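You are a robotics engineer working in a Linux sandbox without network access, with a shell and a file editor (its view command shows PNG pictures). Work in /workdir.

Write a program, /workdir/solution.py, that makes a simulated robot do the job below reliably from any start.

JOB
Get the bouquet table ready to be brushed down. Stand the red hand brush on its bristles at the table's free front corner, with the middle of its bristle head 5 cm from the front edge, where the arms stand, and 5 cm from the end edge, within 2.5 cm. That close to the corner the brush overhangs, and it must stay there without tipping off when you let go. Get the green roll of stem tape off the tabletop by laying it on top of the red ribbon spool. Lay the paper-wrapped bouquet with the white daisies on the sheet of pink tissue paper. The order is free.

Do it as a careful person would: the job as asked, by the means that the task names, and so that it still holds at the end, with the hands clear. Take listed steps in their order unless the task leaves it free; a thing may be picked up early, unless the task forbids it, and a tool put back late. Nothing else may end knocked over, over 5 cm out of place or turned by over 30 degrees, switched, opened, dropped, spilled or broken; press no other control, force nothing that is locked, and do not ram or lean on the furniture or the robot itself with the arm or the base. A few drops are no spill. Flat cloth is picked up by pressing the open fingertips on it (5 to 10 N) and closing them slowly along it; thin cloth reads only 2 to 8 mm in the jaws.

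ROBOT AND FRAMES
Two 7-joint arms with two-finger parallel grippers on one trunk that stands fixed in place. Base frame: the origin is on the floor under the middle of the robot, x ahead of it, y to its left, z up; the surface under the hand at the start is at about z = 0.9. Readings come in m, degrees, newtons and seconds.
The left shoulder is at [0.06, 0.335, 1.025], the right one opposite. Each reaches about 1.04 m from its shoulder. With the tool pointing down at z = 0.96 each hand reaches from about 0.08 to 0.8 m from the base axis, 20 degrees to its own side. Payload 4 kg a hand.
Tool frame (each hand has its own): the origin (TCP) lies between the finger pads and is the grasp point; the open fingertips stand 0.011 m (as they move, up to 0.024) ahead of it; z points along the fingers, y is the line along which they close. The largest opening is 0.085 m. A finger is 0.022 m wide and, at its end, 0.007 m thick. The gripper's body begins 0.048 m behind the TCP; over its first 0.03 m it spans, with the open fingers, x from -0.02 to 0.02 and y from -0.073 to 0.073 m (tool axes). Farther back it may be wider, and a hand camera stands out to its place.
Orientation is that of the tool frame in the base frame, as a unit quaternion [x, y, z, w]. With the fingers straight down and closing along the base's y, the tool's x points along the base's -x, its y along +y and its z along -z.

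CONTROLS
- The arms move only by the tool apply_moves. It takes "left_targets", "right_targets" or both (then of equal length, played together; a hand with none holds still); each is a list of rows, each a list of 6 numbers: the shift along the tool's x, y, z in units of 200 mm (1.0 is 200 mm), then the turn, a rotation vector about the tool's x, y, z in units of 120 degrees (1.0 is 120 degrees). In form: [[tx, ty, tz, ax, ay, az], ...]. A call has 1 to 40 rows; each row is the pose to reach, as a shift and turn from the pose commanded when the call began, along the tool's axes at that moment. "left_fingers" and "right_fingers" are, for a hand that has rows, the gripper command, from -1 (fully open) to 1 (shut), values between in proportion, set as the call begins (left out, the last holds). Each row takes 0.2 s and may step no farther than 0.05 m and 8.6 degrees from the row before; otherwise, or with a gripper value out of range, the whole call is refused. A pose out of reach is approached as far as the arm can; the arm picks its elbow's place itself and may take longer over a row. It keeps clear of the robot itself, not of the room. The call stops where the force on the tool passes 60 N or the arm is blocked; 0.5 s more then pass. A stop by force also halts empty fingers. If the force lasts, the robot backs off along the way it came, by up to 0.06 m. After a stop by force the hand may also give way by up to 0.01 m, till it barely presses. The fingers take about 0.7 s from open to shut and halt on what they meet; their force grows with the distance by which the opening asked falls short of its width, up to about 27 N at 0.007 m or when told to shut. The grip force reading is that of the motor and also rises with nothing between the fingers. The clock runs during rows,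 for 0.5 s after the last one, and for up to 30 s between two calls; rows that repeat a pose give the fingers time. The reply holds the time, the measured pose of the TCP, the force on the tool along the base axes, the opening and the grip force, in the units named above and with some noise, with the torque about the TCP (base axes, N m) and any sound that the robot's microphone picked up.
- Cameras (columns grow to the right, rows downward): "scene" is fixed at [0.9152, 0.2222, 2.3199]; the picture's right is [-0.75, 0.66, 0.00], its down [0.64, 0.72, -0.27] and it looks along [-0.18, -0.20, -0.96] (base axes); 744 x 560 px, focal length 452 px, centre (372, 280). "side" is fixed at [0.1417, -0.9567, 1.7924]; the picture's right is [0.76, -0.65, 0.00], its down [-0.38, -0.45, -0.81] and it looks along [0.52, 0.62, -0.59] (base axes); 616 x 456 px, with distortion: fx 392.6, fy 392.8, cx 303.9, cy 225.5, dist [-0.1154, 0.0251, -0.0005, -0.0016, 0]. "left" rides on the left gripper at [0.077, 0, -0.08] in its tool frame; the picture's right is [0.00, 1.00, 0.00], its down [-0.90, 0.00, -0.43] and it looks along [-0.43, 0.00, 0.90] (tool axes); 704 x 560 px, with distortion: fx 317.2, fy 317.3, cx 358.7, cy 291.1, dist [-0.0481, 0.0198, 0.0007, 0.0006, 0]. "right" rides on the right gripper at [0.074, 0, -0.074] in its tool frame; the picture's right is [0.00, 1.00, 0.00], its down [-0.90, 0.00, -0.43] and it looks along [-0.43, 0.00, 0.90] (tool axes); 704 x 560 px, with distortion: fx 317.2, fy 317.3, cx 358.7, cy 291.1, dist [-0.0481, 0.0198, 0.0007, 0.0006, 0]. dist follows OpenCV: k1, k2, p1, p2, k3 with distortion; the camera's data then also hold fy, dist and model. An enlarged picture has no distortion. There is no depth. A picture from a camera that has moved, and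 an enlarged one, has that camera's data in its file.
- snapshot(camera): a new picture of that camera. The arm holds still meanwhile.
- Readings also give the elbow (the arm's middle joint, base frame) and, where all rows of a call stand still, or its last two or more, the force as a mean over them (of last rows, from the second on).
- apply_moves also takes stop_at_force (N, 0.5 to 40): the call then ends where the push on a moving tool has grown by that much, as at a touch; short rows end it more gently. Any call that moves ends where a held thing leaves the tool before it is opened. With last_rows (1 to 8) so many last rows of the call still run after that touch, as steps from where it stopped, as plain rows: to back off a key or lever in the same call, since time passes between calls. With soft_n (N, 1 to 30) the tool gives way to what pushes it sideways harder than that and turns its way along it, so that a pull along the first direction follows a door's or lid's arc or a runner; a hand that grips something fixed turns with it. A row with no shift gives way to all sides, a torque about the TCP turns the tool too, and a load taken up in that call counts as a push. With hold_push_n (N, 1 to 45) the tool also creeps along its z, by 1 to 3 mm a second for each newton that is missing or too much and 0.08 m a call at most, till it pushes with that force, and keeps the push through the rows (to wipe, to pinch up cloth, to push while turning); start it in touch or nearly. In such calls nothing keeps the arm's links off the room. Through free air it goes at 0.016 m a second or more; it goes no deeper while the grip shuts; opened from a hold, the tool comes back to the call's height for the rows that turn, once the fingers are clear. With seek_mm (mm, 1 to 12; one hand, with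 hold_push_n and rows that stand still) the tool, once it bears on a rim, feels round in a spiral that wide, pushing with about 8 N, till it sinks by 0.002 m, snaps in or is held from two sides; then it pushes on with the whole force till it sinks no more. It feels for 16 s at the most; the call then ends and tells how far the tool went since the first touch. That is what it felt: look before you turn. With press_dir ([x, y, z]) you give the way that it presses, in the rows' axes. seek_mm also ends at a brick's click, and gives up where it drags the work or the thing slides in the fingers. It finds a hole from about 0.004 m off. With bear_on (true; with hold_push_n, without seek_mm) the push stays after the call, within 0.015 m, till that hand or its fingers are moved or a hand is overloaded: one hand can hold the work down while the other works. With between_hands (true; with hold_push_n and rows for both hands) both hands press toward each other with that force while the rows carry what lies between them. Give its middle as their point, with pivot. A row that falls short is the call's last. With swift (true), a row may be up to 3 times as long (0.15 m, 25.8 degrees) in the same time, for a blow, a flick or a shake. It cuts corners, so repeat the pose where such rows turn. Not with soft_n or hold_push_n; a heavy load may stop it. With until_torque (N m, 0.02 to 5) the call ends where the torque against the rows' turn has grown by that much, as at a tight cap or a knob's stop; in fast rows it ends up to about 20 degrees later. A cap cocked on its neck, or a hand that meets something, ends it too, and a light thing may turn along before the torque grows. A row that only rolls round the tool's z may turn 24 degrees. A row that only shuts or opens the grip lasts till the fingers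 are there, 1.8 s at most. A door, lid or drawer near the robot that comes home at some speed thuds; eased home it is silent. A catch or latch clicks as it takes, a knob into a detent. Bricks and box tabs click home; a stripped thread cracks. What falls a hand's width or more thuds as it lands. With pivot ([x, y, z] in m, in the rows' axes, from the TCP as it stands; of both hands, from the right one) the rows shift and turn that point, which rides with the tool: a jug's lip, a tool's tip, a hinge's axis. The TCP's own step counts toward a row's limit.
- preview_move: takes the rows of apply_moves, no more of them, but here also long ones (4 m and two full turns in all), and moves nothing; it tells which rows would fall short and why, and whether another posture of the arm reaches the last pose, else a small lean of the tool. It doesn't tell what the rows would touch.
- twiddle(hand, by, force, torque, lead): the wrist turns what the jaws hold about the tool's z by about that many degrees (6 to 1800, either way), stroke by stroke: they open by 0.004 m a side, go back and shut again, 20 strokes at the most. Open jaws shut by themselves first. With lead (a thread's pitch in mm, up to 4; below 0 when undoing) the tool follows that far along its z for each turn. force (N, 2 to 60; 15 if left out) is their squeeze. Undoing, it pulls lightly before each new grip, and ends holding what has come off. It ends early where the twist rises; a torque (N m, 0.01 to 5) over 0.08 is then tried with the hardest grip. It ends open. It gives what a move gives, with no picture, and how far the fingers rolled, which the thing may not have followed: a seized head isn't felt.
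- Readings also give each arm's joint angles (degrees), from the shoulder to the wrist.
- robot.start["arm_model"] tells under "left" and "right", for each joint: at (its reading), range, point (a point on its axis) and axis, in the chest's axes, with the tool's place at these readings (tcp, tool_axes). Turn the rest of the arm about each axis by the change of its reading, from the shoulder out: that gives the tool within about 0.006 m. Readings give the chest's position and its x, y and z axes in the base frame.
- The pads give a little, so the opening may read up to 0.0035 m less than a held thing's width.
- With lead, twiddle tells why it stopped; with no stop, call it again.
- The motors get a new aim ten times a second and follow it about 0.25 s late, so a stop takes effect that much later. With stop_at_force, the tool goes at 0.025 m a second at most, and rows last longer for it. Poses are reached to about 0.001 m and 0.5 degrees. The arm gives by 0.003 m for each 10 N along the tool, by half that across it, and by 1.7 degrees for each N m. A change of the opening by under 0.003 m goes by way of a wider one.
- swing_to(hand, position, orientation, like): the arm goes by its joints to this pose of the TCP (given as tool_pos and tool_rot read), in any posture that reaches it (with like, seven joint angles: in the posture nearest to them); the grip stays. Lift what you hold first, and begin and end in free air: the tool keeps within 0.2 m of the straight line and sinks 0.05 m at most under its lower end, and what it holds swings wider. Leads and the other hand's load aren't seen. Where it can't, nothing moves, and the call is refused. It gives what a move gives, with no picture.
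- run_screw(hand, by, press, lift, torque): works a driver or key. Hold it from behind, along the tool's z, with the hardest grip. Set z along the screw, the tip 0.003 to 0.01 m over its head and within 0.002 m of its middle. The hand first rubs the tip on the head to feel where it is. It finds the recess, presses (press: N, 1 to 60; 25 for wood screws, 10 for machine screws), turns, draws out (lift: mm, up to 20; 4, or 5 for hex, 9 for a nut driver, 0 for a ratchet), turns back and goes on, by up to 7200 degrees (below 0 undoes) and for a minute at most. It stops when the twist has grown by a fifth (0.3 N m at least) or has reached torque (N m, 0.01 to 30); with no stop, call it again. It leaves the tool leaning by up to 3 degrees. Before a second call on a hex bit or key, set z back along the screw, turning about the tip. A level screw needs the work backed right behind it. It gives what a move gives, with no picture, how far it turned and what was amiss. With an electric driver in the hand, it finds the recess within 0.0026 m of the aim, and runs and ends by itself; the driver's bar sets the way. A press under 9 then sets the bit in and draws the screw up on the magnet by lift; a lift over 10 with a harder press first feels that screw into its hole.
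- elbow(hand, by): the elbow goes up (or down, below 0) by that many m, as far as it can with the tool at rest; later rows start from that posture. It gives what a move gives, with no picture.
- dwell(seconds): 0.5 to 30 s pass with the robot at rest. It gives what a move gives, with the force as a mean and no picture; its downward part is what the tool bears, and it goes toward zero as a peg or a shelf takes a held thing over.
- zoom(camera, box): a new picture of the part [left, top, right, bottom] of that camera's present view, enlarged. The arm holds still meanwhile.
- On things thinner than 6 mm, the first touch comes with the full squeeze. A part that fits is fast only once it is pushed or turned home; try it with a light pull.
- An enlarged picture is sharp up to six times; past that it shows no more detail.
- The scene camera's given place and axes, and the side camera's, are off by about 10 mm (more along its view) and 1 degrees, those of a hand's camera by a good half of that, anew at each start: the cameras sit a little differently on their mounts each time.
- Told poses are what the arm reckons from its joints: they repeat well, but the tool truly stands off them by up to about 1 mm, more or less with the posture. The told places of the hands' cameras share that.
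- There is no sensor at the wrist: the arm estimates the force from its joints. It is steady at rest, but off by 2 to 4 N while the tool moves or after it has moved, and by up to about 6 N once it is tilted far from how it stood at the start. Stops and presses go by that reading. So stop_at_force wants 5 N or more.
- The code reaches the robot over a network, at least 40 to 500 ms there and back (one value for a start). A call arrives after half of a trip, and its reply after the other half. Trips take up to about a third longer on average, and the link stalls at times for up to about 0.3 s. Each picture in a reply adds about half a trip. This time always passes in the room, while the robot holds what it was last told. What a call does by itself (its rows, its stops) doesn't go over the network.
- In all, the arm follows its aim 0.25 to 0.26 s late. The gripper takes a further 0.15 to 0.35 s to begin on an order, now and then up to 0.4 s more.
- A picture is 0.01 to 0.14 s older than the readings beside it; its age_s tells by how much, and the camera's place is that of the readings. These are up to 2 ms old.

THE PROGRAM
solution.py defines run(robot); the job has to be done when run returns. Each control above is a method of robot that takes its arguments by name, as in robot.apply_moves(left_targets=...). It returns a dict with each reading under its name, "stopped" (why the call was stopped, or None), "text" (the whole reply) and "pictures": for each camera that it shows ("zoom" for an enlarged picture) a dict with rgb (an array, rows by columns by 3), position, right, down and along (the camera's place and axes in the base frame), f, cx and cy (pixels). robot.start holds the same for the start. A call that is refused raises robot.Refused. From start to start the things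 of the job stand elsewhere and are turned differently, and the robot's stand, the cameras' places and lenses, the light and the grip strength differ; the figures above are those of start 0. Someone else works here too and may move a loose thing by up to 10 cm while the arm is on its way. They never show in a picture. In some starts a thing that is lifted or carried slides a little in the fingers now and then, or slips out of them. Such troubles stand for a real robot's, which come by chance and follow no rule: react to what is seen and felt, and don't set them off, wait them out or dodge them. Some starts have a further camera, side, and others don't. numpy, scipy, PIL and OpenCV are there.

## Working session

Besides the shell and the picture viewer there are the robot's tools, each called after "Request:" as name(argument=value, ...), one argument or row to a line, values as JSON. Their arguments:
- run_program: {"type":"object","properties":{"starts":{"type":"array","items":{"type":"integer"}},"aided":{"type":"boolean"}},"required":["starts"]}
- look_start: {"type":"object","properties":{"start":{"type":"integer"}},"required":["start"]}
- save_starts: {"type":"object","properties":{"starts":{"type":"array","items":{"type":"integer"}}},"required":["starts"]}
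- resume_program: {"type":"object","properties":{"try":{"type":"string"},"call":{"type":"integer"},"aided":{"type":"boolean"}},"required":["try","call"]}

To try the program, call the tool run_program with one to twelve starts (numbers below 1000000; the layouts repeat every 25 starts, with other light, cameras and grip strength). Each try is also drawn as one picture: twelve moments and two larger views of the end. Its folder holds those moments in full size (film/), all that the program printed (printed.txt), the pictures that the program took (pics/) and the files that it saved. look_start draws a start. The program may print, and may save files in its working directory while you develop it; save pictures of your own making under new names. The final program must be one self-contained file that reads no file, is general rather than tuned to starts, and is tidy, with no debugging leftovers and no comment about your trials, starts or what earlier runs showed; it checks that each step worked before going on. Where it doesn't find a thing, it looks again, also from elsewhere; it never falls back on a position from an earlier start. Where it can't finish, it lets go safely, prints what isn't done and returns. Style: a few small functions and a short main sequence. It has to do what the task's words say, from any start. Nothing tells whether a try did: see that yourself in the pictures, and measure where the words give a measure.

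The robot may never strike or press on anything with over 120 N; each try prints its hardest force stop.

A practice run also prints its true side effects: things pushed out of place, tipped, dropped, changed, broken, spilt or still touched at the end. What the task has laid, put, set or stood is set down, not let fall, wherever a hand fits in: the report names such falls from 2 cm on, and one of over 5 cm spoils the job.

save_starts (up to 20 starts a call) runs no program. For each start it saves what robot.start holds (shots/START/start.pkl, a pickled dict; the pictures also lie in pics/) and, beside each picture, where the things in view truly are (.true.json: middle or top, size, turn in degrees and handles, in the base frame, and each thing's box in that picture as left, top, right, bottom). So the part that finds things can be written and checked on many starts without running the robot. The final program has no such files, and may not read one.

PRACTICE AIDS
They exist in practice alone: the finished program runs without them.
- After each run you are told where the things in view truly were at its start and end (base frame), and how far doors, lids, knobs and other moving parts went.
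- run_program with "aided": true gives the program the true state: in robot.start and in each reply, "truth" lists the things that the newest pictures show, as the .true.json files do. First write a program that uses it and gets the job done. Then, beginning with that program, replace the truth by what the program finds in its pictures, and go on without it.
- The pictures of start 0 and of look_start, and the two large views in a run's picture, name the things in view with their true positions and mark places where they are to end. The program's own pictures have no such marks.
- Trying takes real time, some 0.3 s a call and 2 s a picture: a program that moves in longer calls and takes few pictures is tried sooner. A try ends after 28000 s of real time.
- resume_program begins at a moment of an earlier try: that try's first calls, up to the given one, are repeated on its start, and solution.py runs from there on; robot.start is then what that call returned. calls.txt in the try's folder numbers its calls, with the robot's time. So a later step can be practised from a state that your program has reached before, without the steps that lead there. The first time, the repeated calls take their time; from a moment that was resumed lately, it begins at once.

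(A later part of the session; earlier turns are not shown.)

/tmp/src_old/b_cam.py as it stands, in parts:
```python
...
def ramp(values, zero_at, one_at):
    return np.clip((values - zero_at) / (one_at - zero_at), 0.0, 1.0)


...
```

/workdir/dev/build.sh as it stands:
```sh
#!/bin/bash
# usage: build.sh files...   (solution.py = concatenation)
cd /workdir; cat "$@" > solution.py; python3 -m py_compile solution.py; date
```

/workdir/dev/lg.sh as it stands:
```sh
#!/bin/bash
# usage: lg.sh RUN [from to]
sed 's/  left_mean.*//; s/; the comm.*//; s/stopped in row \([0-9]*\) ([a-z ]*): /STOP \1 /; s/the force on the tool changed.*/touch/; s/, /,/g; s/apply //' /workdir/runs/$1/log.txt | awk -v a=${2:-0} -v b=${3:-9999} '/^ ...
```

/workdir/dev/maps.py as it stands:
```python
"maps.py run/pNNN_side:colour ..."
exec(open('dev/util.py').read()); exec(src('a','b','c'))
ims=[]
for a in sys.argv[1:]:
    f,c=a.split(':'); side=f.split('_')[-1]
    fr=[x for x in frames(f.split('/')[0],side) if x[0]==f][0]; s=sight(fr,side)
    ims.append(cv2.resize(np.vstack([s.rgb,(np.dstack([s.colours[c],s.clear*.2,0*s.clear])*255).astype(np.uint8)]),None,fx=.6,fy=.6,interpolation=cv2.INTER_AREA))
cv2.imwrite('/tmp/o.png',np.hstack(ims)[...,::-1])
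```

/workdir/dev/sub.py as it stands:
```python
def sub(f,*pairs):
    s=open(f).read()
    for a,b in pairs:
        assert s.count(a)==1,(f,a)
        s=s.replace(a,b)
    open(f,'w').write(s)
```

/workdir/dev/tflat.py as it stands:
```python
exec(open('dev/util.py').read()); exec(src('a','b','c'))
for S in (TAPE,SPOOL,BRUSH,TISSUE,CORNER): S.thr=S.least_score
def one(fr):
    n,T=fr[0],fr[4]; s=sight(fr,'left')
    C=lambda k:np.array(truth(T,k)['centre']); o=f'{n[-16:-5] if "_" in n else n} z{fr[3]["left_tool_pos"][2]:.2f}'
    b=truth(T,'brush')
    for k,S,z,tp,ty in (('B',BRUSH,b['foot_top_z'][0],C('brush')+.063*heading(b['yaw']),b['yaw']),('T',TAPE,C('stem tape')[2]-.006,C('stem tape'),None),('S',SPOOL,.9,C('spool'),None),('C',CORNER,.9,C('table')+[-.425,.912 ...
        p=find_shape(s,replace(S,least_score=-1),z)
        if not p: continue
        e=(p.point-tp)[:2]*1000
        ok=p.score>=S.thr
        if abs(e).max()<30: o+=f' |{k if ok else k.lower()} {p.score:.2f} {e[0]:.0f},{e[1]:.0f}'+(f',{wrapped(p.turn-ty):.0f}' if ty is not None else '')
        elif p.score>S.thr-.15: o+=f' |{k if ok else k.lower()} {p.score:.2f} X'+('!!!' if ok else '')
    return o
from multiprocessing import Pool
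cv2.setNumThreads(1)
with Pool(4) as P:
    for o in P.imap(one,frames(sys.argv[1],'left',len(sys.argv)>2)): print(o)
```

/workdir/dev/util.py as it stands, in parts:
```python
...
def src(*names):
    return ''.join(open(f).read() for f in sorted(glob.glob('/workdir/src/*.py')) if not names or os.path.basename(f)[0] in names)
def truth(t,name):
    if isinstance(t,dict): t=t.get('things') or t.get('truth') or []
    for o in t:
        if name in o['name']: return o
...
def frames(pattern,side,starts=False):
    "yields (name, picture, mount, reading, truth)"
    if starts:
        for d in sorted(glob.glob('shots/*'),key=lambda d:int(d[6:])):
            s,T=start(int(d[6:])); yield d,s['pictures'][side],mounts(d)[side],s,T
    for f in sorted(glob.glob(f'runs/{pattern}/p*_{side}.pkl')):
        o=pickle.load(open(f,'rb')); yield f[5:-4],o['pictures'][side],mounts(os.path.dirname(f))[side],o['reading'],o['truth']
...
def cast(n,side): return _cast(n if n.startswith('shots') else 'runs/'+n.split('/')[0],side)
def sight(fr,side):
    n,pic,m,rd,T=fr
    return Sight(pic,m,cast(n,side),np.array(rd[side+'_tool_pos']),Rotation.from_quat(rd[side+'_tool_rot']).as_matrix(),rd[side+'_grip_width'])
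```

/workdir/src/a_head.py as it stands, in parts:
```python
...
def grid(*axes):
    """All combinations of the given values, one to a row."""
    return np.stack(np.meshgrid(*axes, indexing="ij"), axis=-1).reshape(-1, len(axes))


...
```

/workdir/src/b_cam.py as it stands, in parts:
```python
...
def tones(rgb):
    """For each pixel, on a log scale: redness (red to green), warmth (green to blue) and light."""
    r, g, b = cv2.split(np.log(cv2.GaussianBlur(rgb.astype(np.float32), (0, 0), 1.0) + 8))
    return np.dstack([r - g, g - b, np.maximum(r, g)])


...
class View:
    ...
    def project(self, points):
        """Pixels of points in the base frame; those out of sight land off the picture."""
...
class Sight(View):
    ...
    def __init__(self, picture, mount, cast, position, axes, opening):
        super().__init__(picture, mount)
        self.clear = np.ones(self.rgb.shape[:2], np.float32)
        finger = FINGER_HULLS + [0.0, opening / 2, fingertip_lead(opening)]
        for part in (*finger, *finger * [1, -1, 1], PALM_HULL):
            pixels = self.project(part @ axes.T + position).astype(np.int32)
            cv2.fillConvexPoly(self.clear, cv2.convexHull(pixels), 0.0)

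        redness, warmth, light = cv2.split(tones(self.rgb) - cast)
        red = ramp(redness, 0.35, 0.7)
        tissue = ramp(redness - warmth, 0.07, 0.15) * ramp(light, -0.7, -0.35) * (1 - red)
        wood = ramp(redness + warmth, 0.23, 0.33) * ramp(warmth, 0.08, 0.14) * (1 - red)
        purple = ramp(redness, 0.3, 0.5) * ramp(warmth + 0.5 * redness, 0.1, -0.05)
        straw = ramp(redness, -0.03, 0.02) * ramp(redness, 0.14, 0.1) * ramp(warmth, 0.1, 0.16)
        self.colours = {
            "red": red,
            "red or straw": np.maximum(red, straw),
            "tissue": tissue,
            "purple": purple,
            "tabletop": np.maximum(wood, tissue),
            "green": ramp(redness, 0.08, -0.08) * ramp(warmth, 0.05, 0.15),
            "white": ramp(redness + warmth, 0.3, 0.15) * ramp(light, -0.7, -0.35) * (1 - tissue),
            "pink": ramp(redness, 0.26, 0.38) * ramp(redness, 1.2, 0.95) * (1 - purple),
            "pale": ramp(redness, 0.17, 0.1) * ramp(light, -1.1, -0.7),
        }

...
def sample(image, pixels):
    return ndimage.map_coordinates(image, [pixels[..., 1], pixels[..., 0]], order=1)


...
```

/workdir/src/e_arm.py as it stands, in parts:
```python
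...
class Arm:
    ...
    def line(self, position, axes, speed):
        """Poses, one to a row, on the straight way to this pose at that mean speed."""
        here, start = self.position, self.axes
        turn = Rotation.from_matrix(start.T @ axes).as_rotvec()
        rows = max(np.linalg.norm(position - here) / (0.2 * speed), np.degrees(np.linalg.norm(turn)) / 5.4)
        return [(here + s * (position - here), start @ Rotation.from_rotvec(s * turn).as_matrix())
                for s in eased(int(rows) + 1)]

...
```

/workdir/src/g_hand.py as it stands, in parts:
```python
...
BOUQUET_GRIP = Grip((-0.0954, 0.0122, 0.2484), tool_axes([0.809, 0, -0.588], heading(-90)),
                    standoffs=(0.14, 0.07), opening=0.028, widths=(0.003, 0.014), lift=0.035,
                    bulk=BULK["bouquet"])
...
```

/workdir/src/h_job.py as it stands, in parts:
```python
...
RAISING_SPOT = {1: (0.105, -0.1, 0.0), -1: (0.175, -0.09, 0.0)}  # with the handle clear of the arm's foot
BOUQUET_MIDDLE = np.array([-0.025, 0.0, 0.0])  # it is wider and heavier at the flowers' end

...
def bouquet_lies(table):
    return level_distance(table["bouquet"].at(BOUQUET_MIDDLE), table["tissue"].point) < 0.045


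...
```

```bash
cat /tmp/bash_jobs.1000/f42caad7b035/stdout; tail -3 /tmp/bash_jobs.1000/f42caad7b035/stderr
```

```text
('B', 'VP1', 'true') 130 low [(0.7, 't2/p106'), (0.7, 't4/p063'), (0.7, '75/p064')] med 0.87 maxerr 15
('B', 'VP2', 'true') 100 low [(0.58, '83/p030'), (0.65, 't4/p031'), (0.66, 't4/p051')] med 0.75 maxerr 17
('B', 'far', 'true') 6 low [(0.72, 't8/p104'), (0.73, 't8/p162'), (0.81, 't8/p100')] med 0.81 maxerr 7
('B', 'near', 'true') 48 low [(0.73, '83/p053'), (0.75, 't2/p033'), (0.75, '81/p103')] med 0.94 maxerr 10
('C', 'VP1', 'true') 131 low [(0.74, 't6/p063'), (0.79, 't8/p084'), (0.8, 't2/p106')] med 0.93 maxerr 11
('C', 'VP2', 'false') 13 high [(0.84, 't6/p007'), (0.84, '77/p007'), (0.87, 't2/p030')] med 0.79 maxerr 0
('C', 'VP2', 'true') 87 low [(0.56, '82/p051'), (0.56, '82/p075'), (0.61, '82/p007')] med 0.83 maxerr 16
('C', 'far', 'false') 1 high [(0.84, 't8/p104')] med 0.84 maxerr 0
('C', 'far', 'true') 5 low [(0.83, 't8/p162'), (0.91, 't3/p076'), (0.95, 't8/p100')] med 0.95 maxerr 7
('C', 'near', 'false') 5 high [(0.71, '83/p083'), (0.77, '77/p034'), (0.8, '85/p034')] med 0.71 maxerr 0
('C', 'near', 'true') 35 low [(0.78, '81/p032'), (0.78, '81/p115'), (0.79, '81/p021')] med 0.93 maxerr 5
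('P', 'VP1', 'true') 24 low [(0.74, 't8/p084'), (0.83, '86/p107'), (0.84, '78/p070')] med 0.92 maxerr 10
('P', 'VP2', 'true') 106 low [(0.51, 't8/p156'), (0.55, 't8/p174'), (0.62, 't8/p132')] med 0.99 maxerr 13
('P', 'far', 'false') 1 high [(0.42, 't8/p162')] med 0.42 maxerr 0
('P', 'far', 'true') 2 low [(0.53, 't8/p180'), (0.8, 't8/p104')] med 0.8 maxerr 4
('S', 'VP1', 'false') 4 high [(0.57, 't0/p050'), (0.58, 't0/p006'), (0.58, 't0/p074')] med 0.58 maxerr 0
('S', 'VP1', 'true') 123 low [(0.68, '82/p063'), (0.9, '85/p073'), (0.91, '82/p005')] med 0.95 maxerr 8
('S', 'VP2', 'true') 107 low [(0.6, '82/p051'), (0.6, '82/p075'), (0.61, '82/p007')] med 0.95 maxerr 9
('S', 'far', 'true') 10 low [(0.96, 't8/p162'), (0.96, 't8/p180'), (0.97, 't3/p076')] med 0.97 maxerr 7
('S', 'near', 'true') 35 low [(0.6, '86/p010'), (0.66, '82/p042'), (0.72, 't2/p065')] med 0.8 maxerr 5
('T', 'VP1', 'true') 116 low [(0.77, 't5/p070'), (0.77, 't5/p094'), (0.77, 't5/p120')] med 0.89 maxerr 8
('T', 'VP2', 'true') 107 low [(0.69, 't0/p052'), (0.69, 't0/p076'), (0.77, '76/p051')] med 0.9 maxerr 9
('T', 'far', 'true') 10 low [(0.7, 't3/p076'), (0.78, 't8/p100'), (0.79, 't8/p158')] med 0.82 maxerr 9
('T', 'near', 'true') 100 low [(0.71, '84/p010'), (0.72, '80/p009'), (0.73, '83/p015')] med 0.95 maxerr 23

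012_start75: 34 0.74 -3,-1,-0 | 23 0.77 1,-1,-0 | 19 0.74 -1,-4,-3 | 34 0.26 X | 34 0.72 -2,0,-2 | 
012_start76: 34 0.74 -2,-4,0 | 23 0.79 -0,-2,-0 | 19 0.73 -0,-5,-4 | 34 None | 34 0.75 1,-5,-1 | 
012_start77: 34 0.74 4,-2,-0 | 23 0.77 2,-3,-0 | 19 0.73 1,-1,1 | 34 None | 34 0.69 4,-1,-0 | 
012_start78: 34 0.72 5,-1,0 | 23 0.74 0,-2,0 | 19 0.71 0,3,3 | 34 None | 34 0.71 6,-2,-0 | 
012_start79: 34 0.75 0,-1,1 | 23 0.77 -0,-2,0 | 19 0.72 -2,-2,2 | 34 None | 34 0.71 2,-4,-1 | 
012_start80: 34 0.75 3,0,-2 | 23 0.76 2,1,0 | 19 0.71 -0,5,2 | 34 None | 34 0.72 4,3,0 | 
012_start81: 34 0.73 -2,3,-0 | 23 0.76 3,1,-0 | 19 0.70 -0,-2,-2 | 34 None | 34 0.70 -1,1,0 | 34 None | 34 0.71 -1,0,0 | 34 None | 34 0.73 -0,-0,-1 | 34 None | 34 0.72 0,-1,-1 | 
012_start82: 34 0.75 5,-0,0 | 34 0.75 6,-1,1 | 23 0.79 0,-3,-0 | 19 0.75 0,-1,1 | 34 None | 34 0.73 5,-2,1 | 
012_start83: 34 0.76 4,1,-0 | 23 0.77 1,0,0 | 19 0.72 -0,1,2 | 34 None | 34 0.72 4,-0,-2 | 
012_start84: 34 0.77 -1,-4,1 | 23 0.78 -2,-2,0 | 19 0.76 -2,-0,2 | 34 0.33 29,-19,-56 | 34 0.74 4,-1,2 | 23 0.78 -1,-2,0 | 19 0.77 -2,3,5 | 34 None | 34 0.74 1,1,2 | 
012_start85: 34 0.75 0,-2,-1 | 23 0.79 3,-2,-0 | 19 0.77 1,0,2 | 34 0.25 X | 34 0.76 -0,-1,-1 | 
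012_start86: 34 0.76 4,1,0 | 23 0.79 0,-2,0 | 19 0.74 -0,0,2 | 34 0.50 0,-5,-3 | 34 0.76 4,-1,0 | 23 0.78 1,-2,0 | 19 0.74 -1,4,5 | 34 0.27 X | 34 0.75 4,-1,-1 | 23 0.78 2,-3,-1 | 19 0.74 -1,1,2 | 34 None | 34 0.74 4,-2,-1 | 0.33568787574768066
```

```bash
cd /workdir && python3 dev/maps.py 007_start6/p063_left:tabletop 007_start2/p030_left:tabletop 012_start85/p034_left:tabletop 012_start81/p032_left:tabletop
```

```text
(no output)
```

View /tmp/o.png

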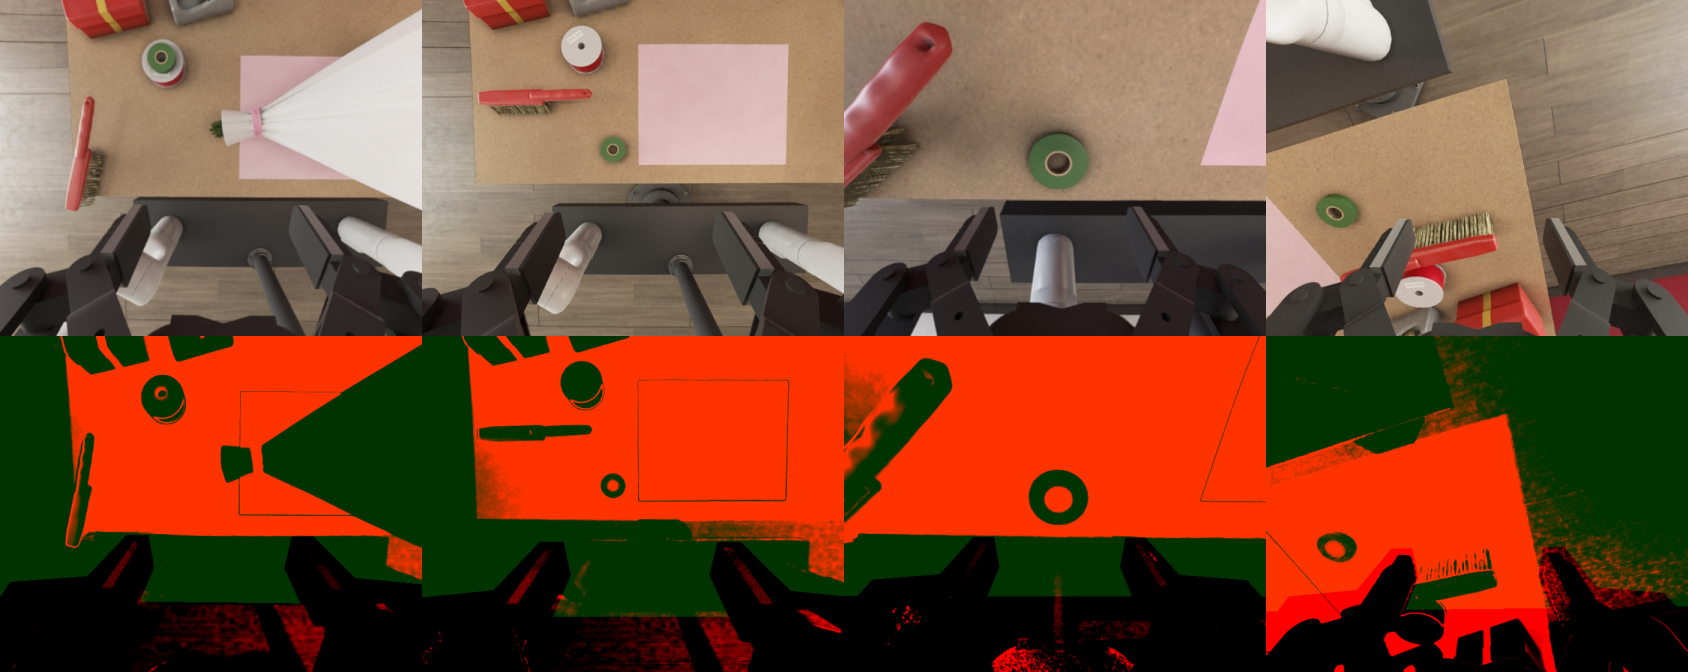

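```bash
cd /workdir && python3 - <<'E'
exec(open('dev/sub.py').read())
sub('src/b_cam.py',
('''        wood = ramp(redness + warmth, 0.23, 0.33) * ramp(warmth, 0.08, 0.14) * (1 - red)
''','''        # Shade and glare tint the floor and the table alike, but at its edge the table is always the browner.
        brown = cv2.GaussianBlur(np.clip(redness + warmth, 0.1, 0.5), (0, 0), 1.5)
'''),
('''"tabletop": np.maximum(wood, tissue),''','''"browner": ramp(brown - cv2.GaussianBlur(brown, (0, 0), 16), -0.015, 0.015),'''))
sub('src/c_find.py',('"tabletop"','"browner"'))
E
cat > dev/tone.py <<'E'
"tone.py SHAPEKEYS pattern... : one shape over many frames"
import sys
keys=sys.argv.pop(1); pats=sys.argv[1:]
code=open('/workdir/dev/tflat.py').read().replace("        p=find_shape","        if k not in keys: continue\n        p=find_shape").replace("frames(sys.argv[1],'left',len(sys.argv)>2)","(f for p in pats for f in frames(p,'left'))")
exec(code)
E
time python3 dev/tone.py C '012*' '007_start[0-9]' '010*' > /tmp/flat.txt; python3 dev/sumflat.py
```

```text
('C', 'VP1', 'true') 170 low [(0.74, 't6/p063'), (0.78, '37/p019'), (0.78, '37/p031')] med 0.93 maxerr 15
('C', 'VP2', 'false') 28 high [(0.89, 't0/p052'), (0.89, '75/p052'), (0.9, 't0/p032')] med 0.86 maxerr 0
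('C', 'VP2', 'true') 91 low [(0.67, 't8/p174'), (0.68, 't8/p072'), (0.68, 't8/p098')] med 0.88 maxerr 13
('C', 'far', 'false') 2 high [(0.71, '37/p087'), (0.84, 't8/p104')] med 0.84 maxerr 0
('C', 'far', 'true') 18 low [(0.63, '37/p025'), (0.63, '37/p085'), (0.64, '37/p035')] med 0.94 maxerr 23
('C', 'near', 'false') 4 high [(0.72, '85/p034'), (0.76, 't8/p035'), (0.78, '83/p077')] med 0.76 maxerr 0
('C', 'near', 'true') 49 low [(0.67, '81/p115'), (0.68, '81/p087'), (0.68, '81/p101')] med 0.82 maxerr 5
real	1m6.086s
user	2m1.834s
sys	0m7.282s
```

```bash
cd /workdir && python3 dev/maps.py 007_start6/p063_left:browner 007_start0/p032_left:browner 010_start37/p025_left:browner 012_start81/p032_left:browner
```

```text
(no output)
```

View /tmp/o.png

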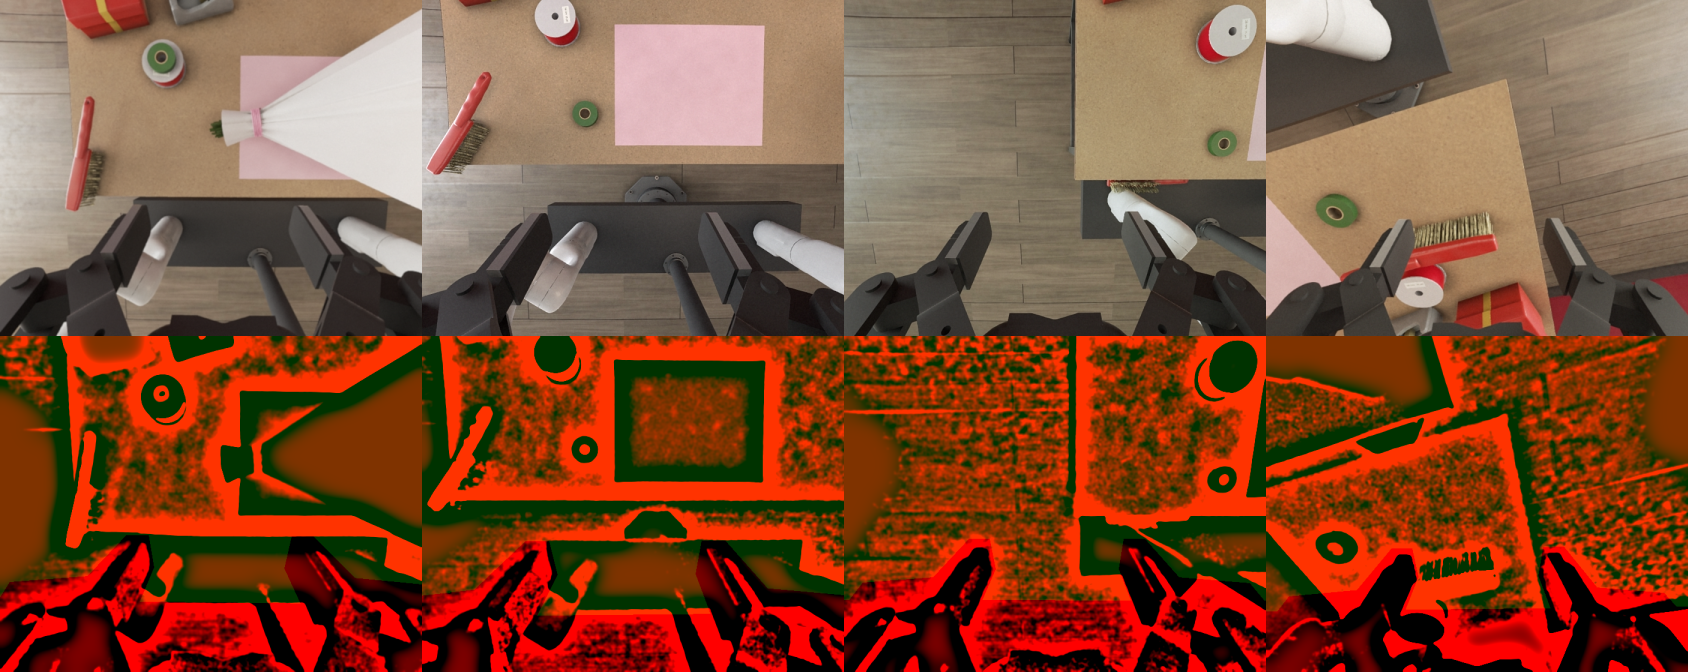

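```bash
cd /workdir && cat > /tmp/c.py <<'E'
exec(open('dev/util.py').read()); exec(src('a','b','c'))
I=[];O=[];seen=set()
for p in('012*','007*','010*'):
  for fr in frames(p,'left'):
    key=(fr[0].split('/')[0],tuple(np.round(fr[3]['left_tool_pos'],1)))
    if key in seen or fr[3]['left_tool_pos'][2]<1.09 or fr[3]['left_tool_pos'][1]<.38: continue
    seen.add(key); s=sight(fr,'left'); c=np.array(truth(fr[4],'table')['centre'])+[-.425,.914,.45]; t=tones(s.rgb)-cast(fr[0],'left')
    a=np.arange(.02,.22,.01)
    for L,d in((I,np.array([.015,.02])),(O,-np.array([.015,.02]))):
        px=s.project(c+np.r_[grid(a,-d,[0.]),grid(d,-a,[0.])]); px=px[sample(s.clear,px)>.9].astype(int); L.append(t[px[:,1],px[:,0]])
import matplotlib; matplotlib.use('Agg'); import matplotlib.pyplot as plt
I,O=np.vstack(I),np.vstack(O); plt.figure(figsize=(7,5))
plt.plot(O[:,0]+O[:,1],O[:,2],'b.',ms=1); plt.plot(I[:,0]+I[:,1],I[:,2],'r.',ms=1); plt.xlim(-.05,.6); plt.ylim(-1.3,.4); plt.grid(); plt.savefig('/tmp/o.png')
E
python3 /tmp/c.py 2>&1 | tail -3
```

```text
    import matplotlib; matplotlib.use('Agg'); import matplotlib.pyplot as plt
    ^^^^^^^^^^^^^^^^^
ModuleNotFoundError: No module named 'matplotlib'
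```

View /tmp/o.png

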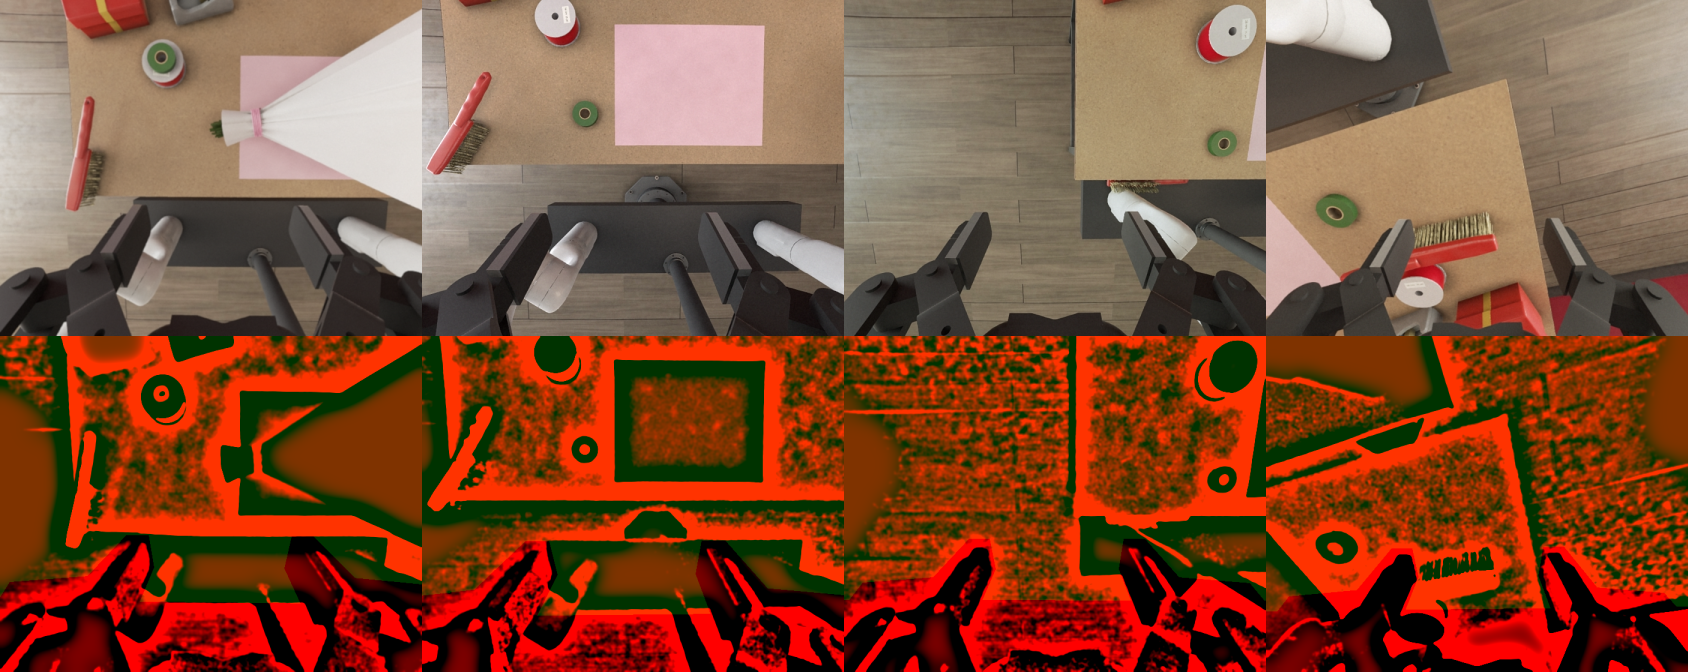

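```bash
cd /workdir && head -n -3 /tmp/c.py > /tmp/c2.py && cat >> /tmp/c2.py <<'E'
I,O=np.vstack(I),np.vstack(O); im=np.full((425,650,3),255,np.uint8)
f=lambda s,l:(int((s+.05)*1000),int((.4-l)*250))
for s in np.arange(0,.6,.1): cv2.line(im,f(s,.4),f(s,-1.3),(200,)*3); cv2.putText(im,'%.1f'%s,f(s,-1.25),0,.4,0)
for l in np.arange(-1.2,.4,.2): cv2.line(im,f(-.05,l),f(.6,l),(200,)*3); cv2.putText(im,'%.1f'%l,f(-.05,l),0,.4,0)
for P,c in((O,(255,0,0)),(I,(0,0,255))):
    for p in P: cv2.circle(im,f(p[0]+p[1],p[2]),0,c)
cv2.imwrite('/tmp/o.png',im)
E
python3 /tmp/c2.py
```

```text
(no output)
```

View /tmp/o.png

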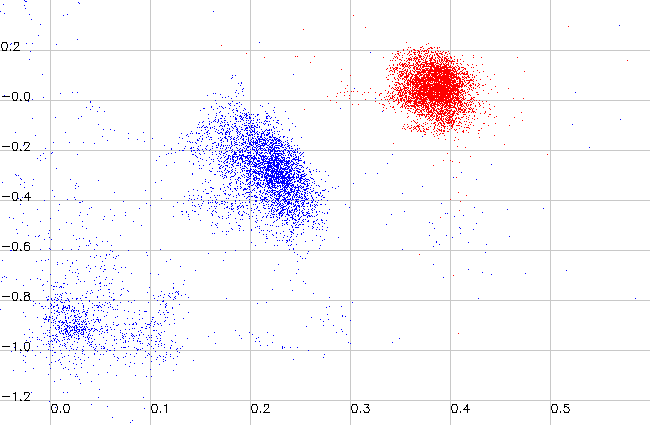

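```bash
cd /workdir && python3 - <<'E'
exec(open('dev/sub.py').read())
sub('src/b_cam.py',
('''        # Shade and glare tint the floor and the table alike, but at its edge the table is always the browner.
        brown = cv2.GaussianBlur(np.clip(redness + warmth, 0.1, 0.5), (0, 0), 1.5)
''','''        wood = ramp(redness + warmth + 0.2 * light, 0.2, 0.28) * (1 - red)
'''),
('''"browner": ramp(brown - cv2.GaussianBlur(brown, (0, 0), 16), -0.015, 0.015),''','''"tabletop": np.maximum(wood, tissue),'''))
sub('src/c_find.py',('"browner"','"tabletop"'))
sub('dev/tflat.py',('''z{fr[3]["left_tool_pos"][2]:.2f}\'''','''z{1.32 if abs(fr[3]["left_tool_pos"][1]-.15)<.004 and fr[3]["left_tool_pos"][2]>1.3 else fr[3]["left_tool_pos"][2]:.2f}\''''))
E
time python3 dev/tone.py C '012*' '007*' '010*' '00[56]*' > /tmp/flat.txt; python3 dev/sumflat.py
```

```text
('C', 'VP1', 'true') 185 low [(0.75, 't6/p063'), (0.82, 't8/p084'), (0.83, '83/p112')] med 0.95 maxerr 14
('C', 'VP2', 'true') 127 low [(0.71, 't8/p052'), (0.71, 't8/p098'), (0.72, 't8/p032')] med 0.89 maxerr 13
('C', 'far', 'false') 2 high [(0.82, '11/p090'), (0.84, 't8/p104')] med 0.84 maxerr 0
('C', 'far', 'true') 79 low [(0.8, 't8/p162'), (0.8, '37/p065'), (0.83, '37/p085')] med 0.99 maxerr 17
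('C', 'near', 'false') 11 high [(0.77, '77/p034'), (0.79, '83/p081'), (0.8, '85/p034')] med 0.71 maxerr 0
('C', 'near', 'true') 73 low [(0.85, '35/p028'), (0.93, '83/p060'), (0.95, '81/p087')] med 0.99 maxerr 7
real	1m27.440s
user	2m46.351s
sys	0m6.837s
```

```bash
cd /workdir && dev/lg.sh 012_start80 56 70 | cut -c1-150; dev/lg.sh 012_start75 | grep -B2 -A3 "out of reach" | cut -c1-190;  dev/lg.sh 012_start81 62 82 | grep -A1 "^[0-9]* r" | cut -c1-150
```

```text
56 r 129.6 [0.6756,-0.5962,1.1904] F [-6.6,-2.6,-1.9] w 0.0285 q [-48,21,-18,79,-34,38,-37] 
   find bouquet ([0.827,-0.593,0.9],6,0.56)
58 r 135.7 [0.7311,-0.597,1.1481] F [-4.6,-2.5,-2.6] w 0.0285 q [-43,28,-17,76,-33,33,-38] 
59 r 137.3 [0.731,-0.5972,1.1473] F [-5.6,-2.1,-2.4] w 0.0077 q [-43,28,-17,76,-33,33,-38]
60 r 138.9 [0.7319,-0.5966,1.1841] F [-4.9,-2.4,-7.8] w 0.0077 q [-40,27,-13,70,-30,39,-43] 
      > aisy bouquet [0.827,-0.61,1.065] -90.0 1 0.928
61 r 147.5 [0.309,-0.1887,1.1851] F [-3.9,-1.5,-5.9] w 0.0077 q [-60,-35,-10,125,-59,95,4] 
      > aisy bouquet [0.386,-0.131,1.066] -45.0 1 0.927
   find tissue ([0.367,-0.148,0.9],90,0.9)
63 r 151.4 [0.3086,-0.189,1.1499] F [-5.5,-0.7,-3.6] w 0.0081 q [-59,-35,-10,132,-60,91,10] STOP 14 touch
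      > aisy bouquet [0.386,-0.13,1.032] -45.0 1 0.898
64 r 152.8 [0.3086,-0.189,1.15] F [-1.9,-0.9,-2.1] w 0.0285 q [-59,-35,-10,131,-59,91,9]
      > aisy bouquet [0.387,-0.13,1.032] -45.0 0 0.899
65 r 155.6 [0.2288,-0.2693,1.2318] F [-4.9,-0.5,-2.6] w 0.0285 q [-39,-34,20,116,-44,104,2] 
66 swing r 158.2 [0.4558,-0.4503,1.3388] F [-6.3,-1.4,-2.5] w 0.0285 q [-32,-13,0,81,-20,69,26] 
67 r 159.8 [0.4554,-0.4503,1.339] F [-5.1,-0.5,-1.9] w 0.0849 q [-32,-13,0,81,-20,69,26]
   find bouquet None
69 swing r 162.7 [0.1628,-0.3068,1.3394] F [-1.4,-0.5,-1.2] w 0.0849 q [10,-38,20,81,-19,109,41] 
   find bouquet ([0.38,-0.118,0.9],49,0.6)
46 l 109.9 [0.6714,0.3382,1.0995] F [0.1,0.9,-2.9] w 0.0853 q [0,49,3,21,-2,110,2] 
   find bouquet ([0.973,-0.46,0.9],0,0.73)
48 l 111.5 [0.671,0.3378,1.1206] F [-1.1,0.0,-1.8] w 0.0853 q [0,53,3,9,-2,119,1]  left hand out of reach,approa: row 2 (row 2: joint 6 at its end (1 is at the shoulder); short by 0.019 m an
49 swing l 115.4 [0.2408,0.4196,1.3111] F [0.4,1.2,-3.8] w 0.0853 q [-21,-20,11,74,-6,110,28] 
   find tabletop ([0.307,0.652,0.9],0,0.92)
   find red ([0.355,0.601,0.9],136,0.92)
63 r 159.9 [0.6085,-0.542,1.2718] F [4.0,-1.8,-0.4] w 0.028 q [-24,6,13,82,-39,51,-41]
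64 r 161.9 [0.666,-0.5437,1.2312] F [3.6,-1.8,-0.4] w 0.028 q [-22,14,12,81,-42,44,-40] 
   find bouquet ([0.878,-0.557,0.9],0,0.73)
66 r 165.2 [0.7245,-0.5459,1.1902] F [5.0,-2.2,-0.4] w 0.028 q [-21,22,10,76,-44,40,-37] 
   find bouquet ([0.879,-0.549,0.9],3,0.68)
68 r 171.9 [0.7823,-0.5462,1.1483] F [3.3,-2.5,1.1] w 0.028 q [-20,30,9,71,-46,36,-37] 
69 r 174.4 [0.784,-0.5454,1.1461] F [4.2,-3.4,0.5] w 0.0076 q [-20,30,9,71,-46,36,-36]
      > aisy bouquet [0.878,-0.557,1.028] -90.0 1 0.892
70 r 176.9 [0.7815,-0.5462,1.1839] F [3.2,-1.1,-5.7] w 0.0076 q [-19,29,11,65,-43,42,-42] 
      > aisy bouquet [0.899,-0.56,1.047] -89.0 3 0.902
71 r 185.6 [0.3586,-0.1357,1.1814] F [3.1,-1.8,-8.4] w 0.0064 q [-16,-28,-11,124,-55,56,-19] 
      > aisy bouquet [0.454,-0.064,1.043] -46.0 2 0.901
--
73 r 189.0 [0.3587,-0.1358,1.1667] F [3.3,-2.2,-5.4] w 0.0064 q [-15,-28,-11,126,-57,53,-16] STOP 9 touch
      > aisy bouquet [0.457,-0.061,1.032] -46.0 1 0.898
74 r 190.8 [0.3587,-0.1356,1.1668] F [1.4,-2.2,-0.8] w 0.028 q [-16,-27,-11,126,-56,54,-17]
      > aisy bouquet [0.458,-0.062,1.031] -46.0 0 0.9
75 r 193.5 [0.2779,-0.2149,1.2487] F [2.3,-3.1,-1.2] w 0.028 q [-14,-37,10,114,-44,80,-23] 
76 swing r 197.0 [0.4557,-0.4503,1.3395] F [4.8,-2.1,-0.2] w 0.028 q [-36,-13,-3,81,-22,70,28] 
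77 r 198.7 [0.4557,-0.4502,1.3396] F [3.9,-2.0,-0.2] w 0.0851 q [-36,-13,-3,81,-22,70,28]
   find bouquet None
```

```bash
cd /workdir && python3 - <<'E'
exec(open('dev/sub.py').read())
sub('src/g_hand.py',('widths=(0.003, 0.014), lift=0.035','widths=(0.003, 0.014), lift=0.04'))
sub('src/h_job.py',('[-0.025, 0.0, 0.0]','[-0.015, 0.0, 0.0]'),('table["tissue"].point) < 0.045','table["tissue"].point) < 0.04'))
E
dev/lg.sh 012_start83 18 30 | grep -v find | cut -c1-140; dev/build.sh src/*.py dev/spy.py
```

```text
18 l 54.6 [0.3899,0.4127,0.9603] F [-0.8,-1.1,0.3] w 0.0604 q [-19,10,-6,112,2,58,-78] 
19 l 56.4 [0.39,0.4127,0.9599] F [0.2,-0.2,-0.5] w 0.036 q [-19,10,-6,112,2,57,-78]
20 l 57.9 [0.3885,0.4116,0.9852] F [-0.3,-0.9,-1.6] w 0.036 q [-19,8,-6,109,1,62,-77] 
      > hand brush [0.389,0.388,0.964] 90.0 0 0.925
21 l 61.7 [0.3168,0.4877,0.9852] F [-0.8,-0.9,0.9] w 0.0 q [-27,3,6,115,0,62,-111] STOP 16 the held thing left the tool
      > hand brush [0.376,0.404,0.918] 115.0 90 0.9
22 l 63.6 [0.317,0.4874,0.9851] F [-0.8,-1.1,0.9] w 0.0608 q [-27,3,6,115,0,62,-111]
23 l 66.3 [0.3165,0.4882,1.1251] F [-0.4,-1.0,-0.8] w 0.0608 q [-26,-2,6,94,0,88,-112] 
25 l 68.5 [0.3166,0.4875,1.18] F [-0.6,0.2,-1.0] w 0.0608 q [-25,-2,6,84,0,98,-112] 
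26 swing l 76.3 [0.2413,0.4204,1.3107] F [-0.3,1.0,-0.1] w 0.0608 q [-19,-19,11,73,-6,110,28] 
27 l 78.0 [0.2414,0.4204,1.3107] F [-0.1,1.1,0.2] w 0.0853 q [-19,-19,11,73,-6,110,28]
29 swing l 92.6 [0.2703,0.1498,1.3171] F [0.5,0.3,0.0] w 0.0853 q [33,-10,-21,68,16,107,-47] 
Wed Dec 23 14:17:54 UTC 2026
```

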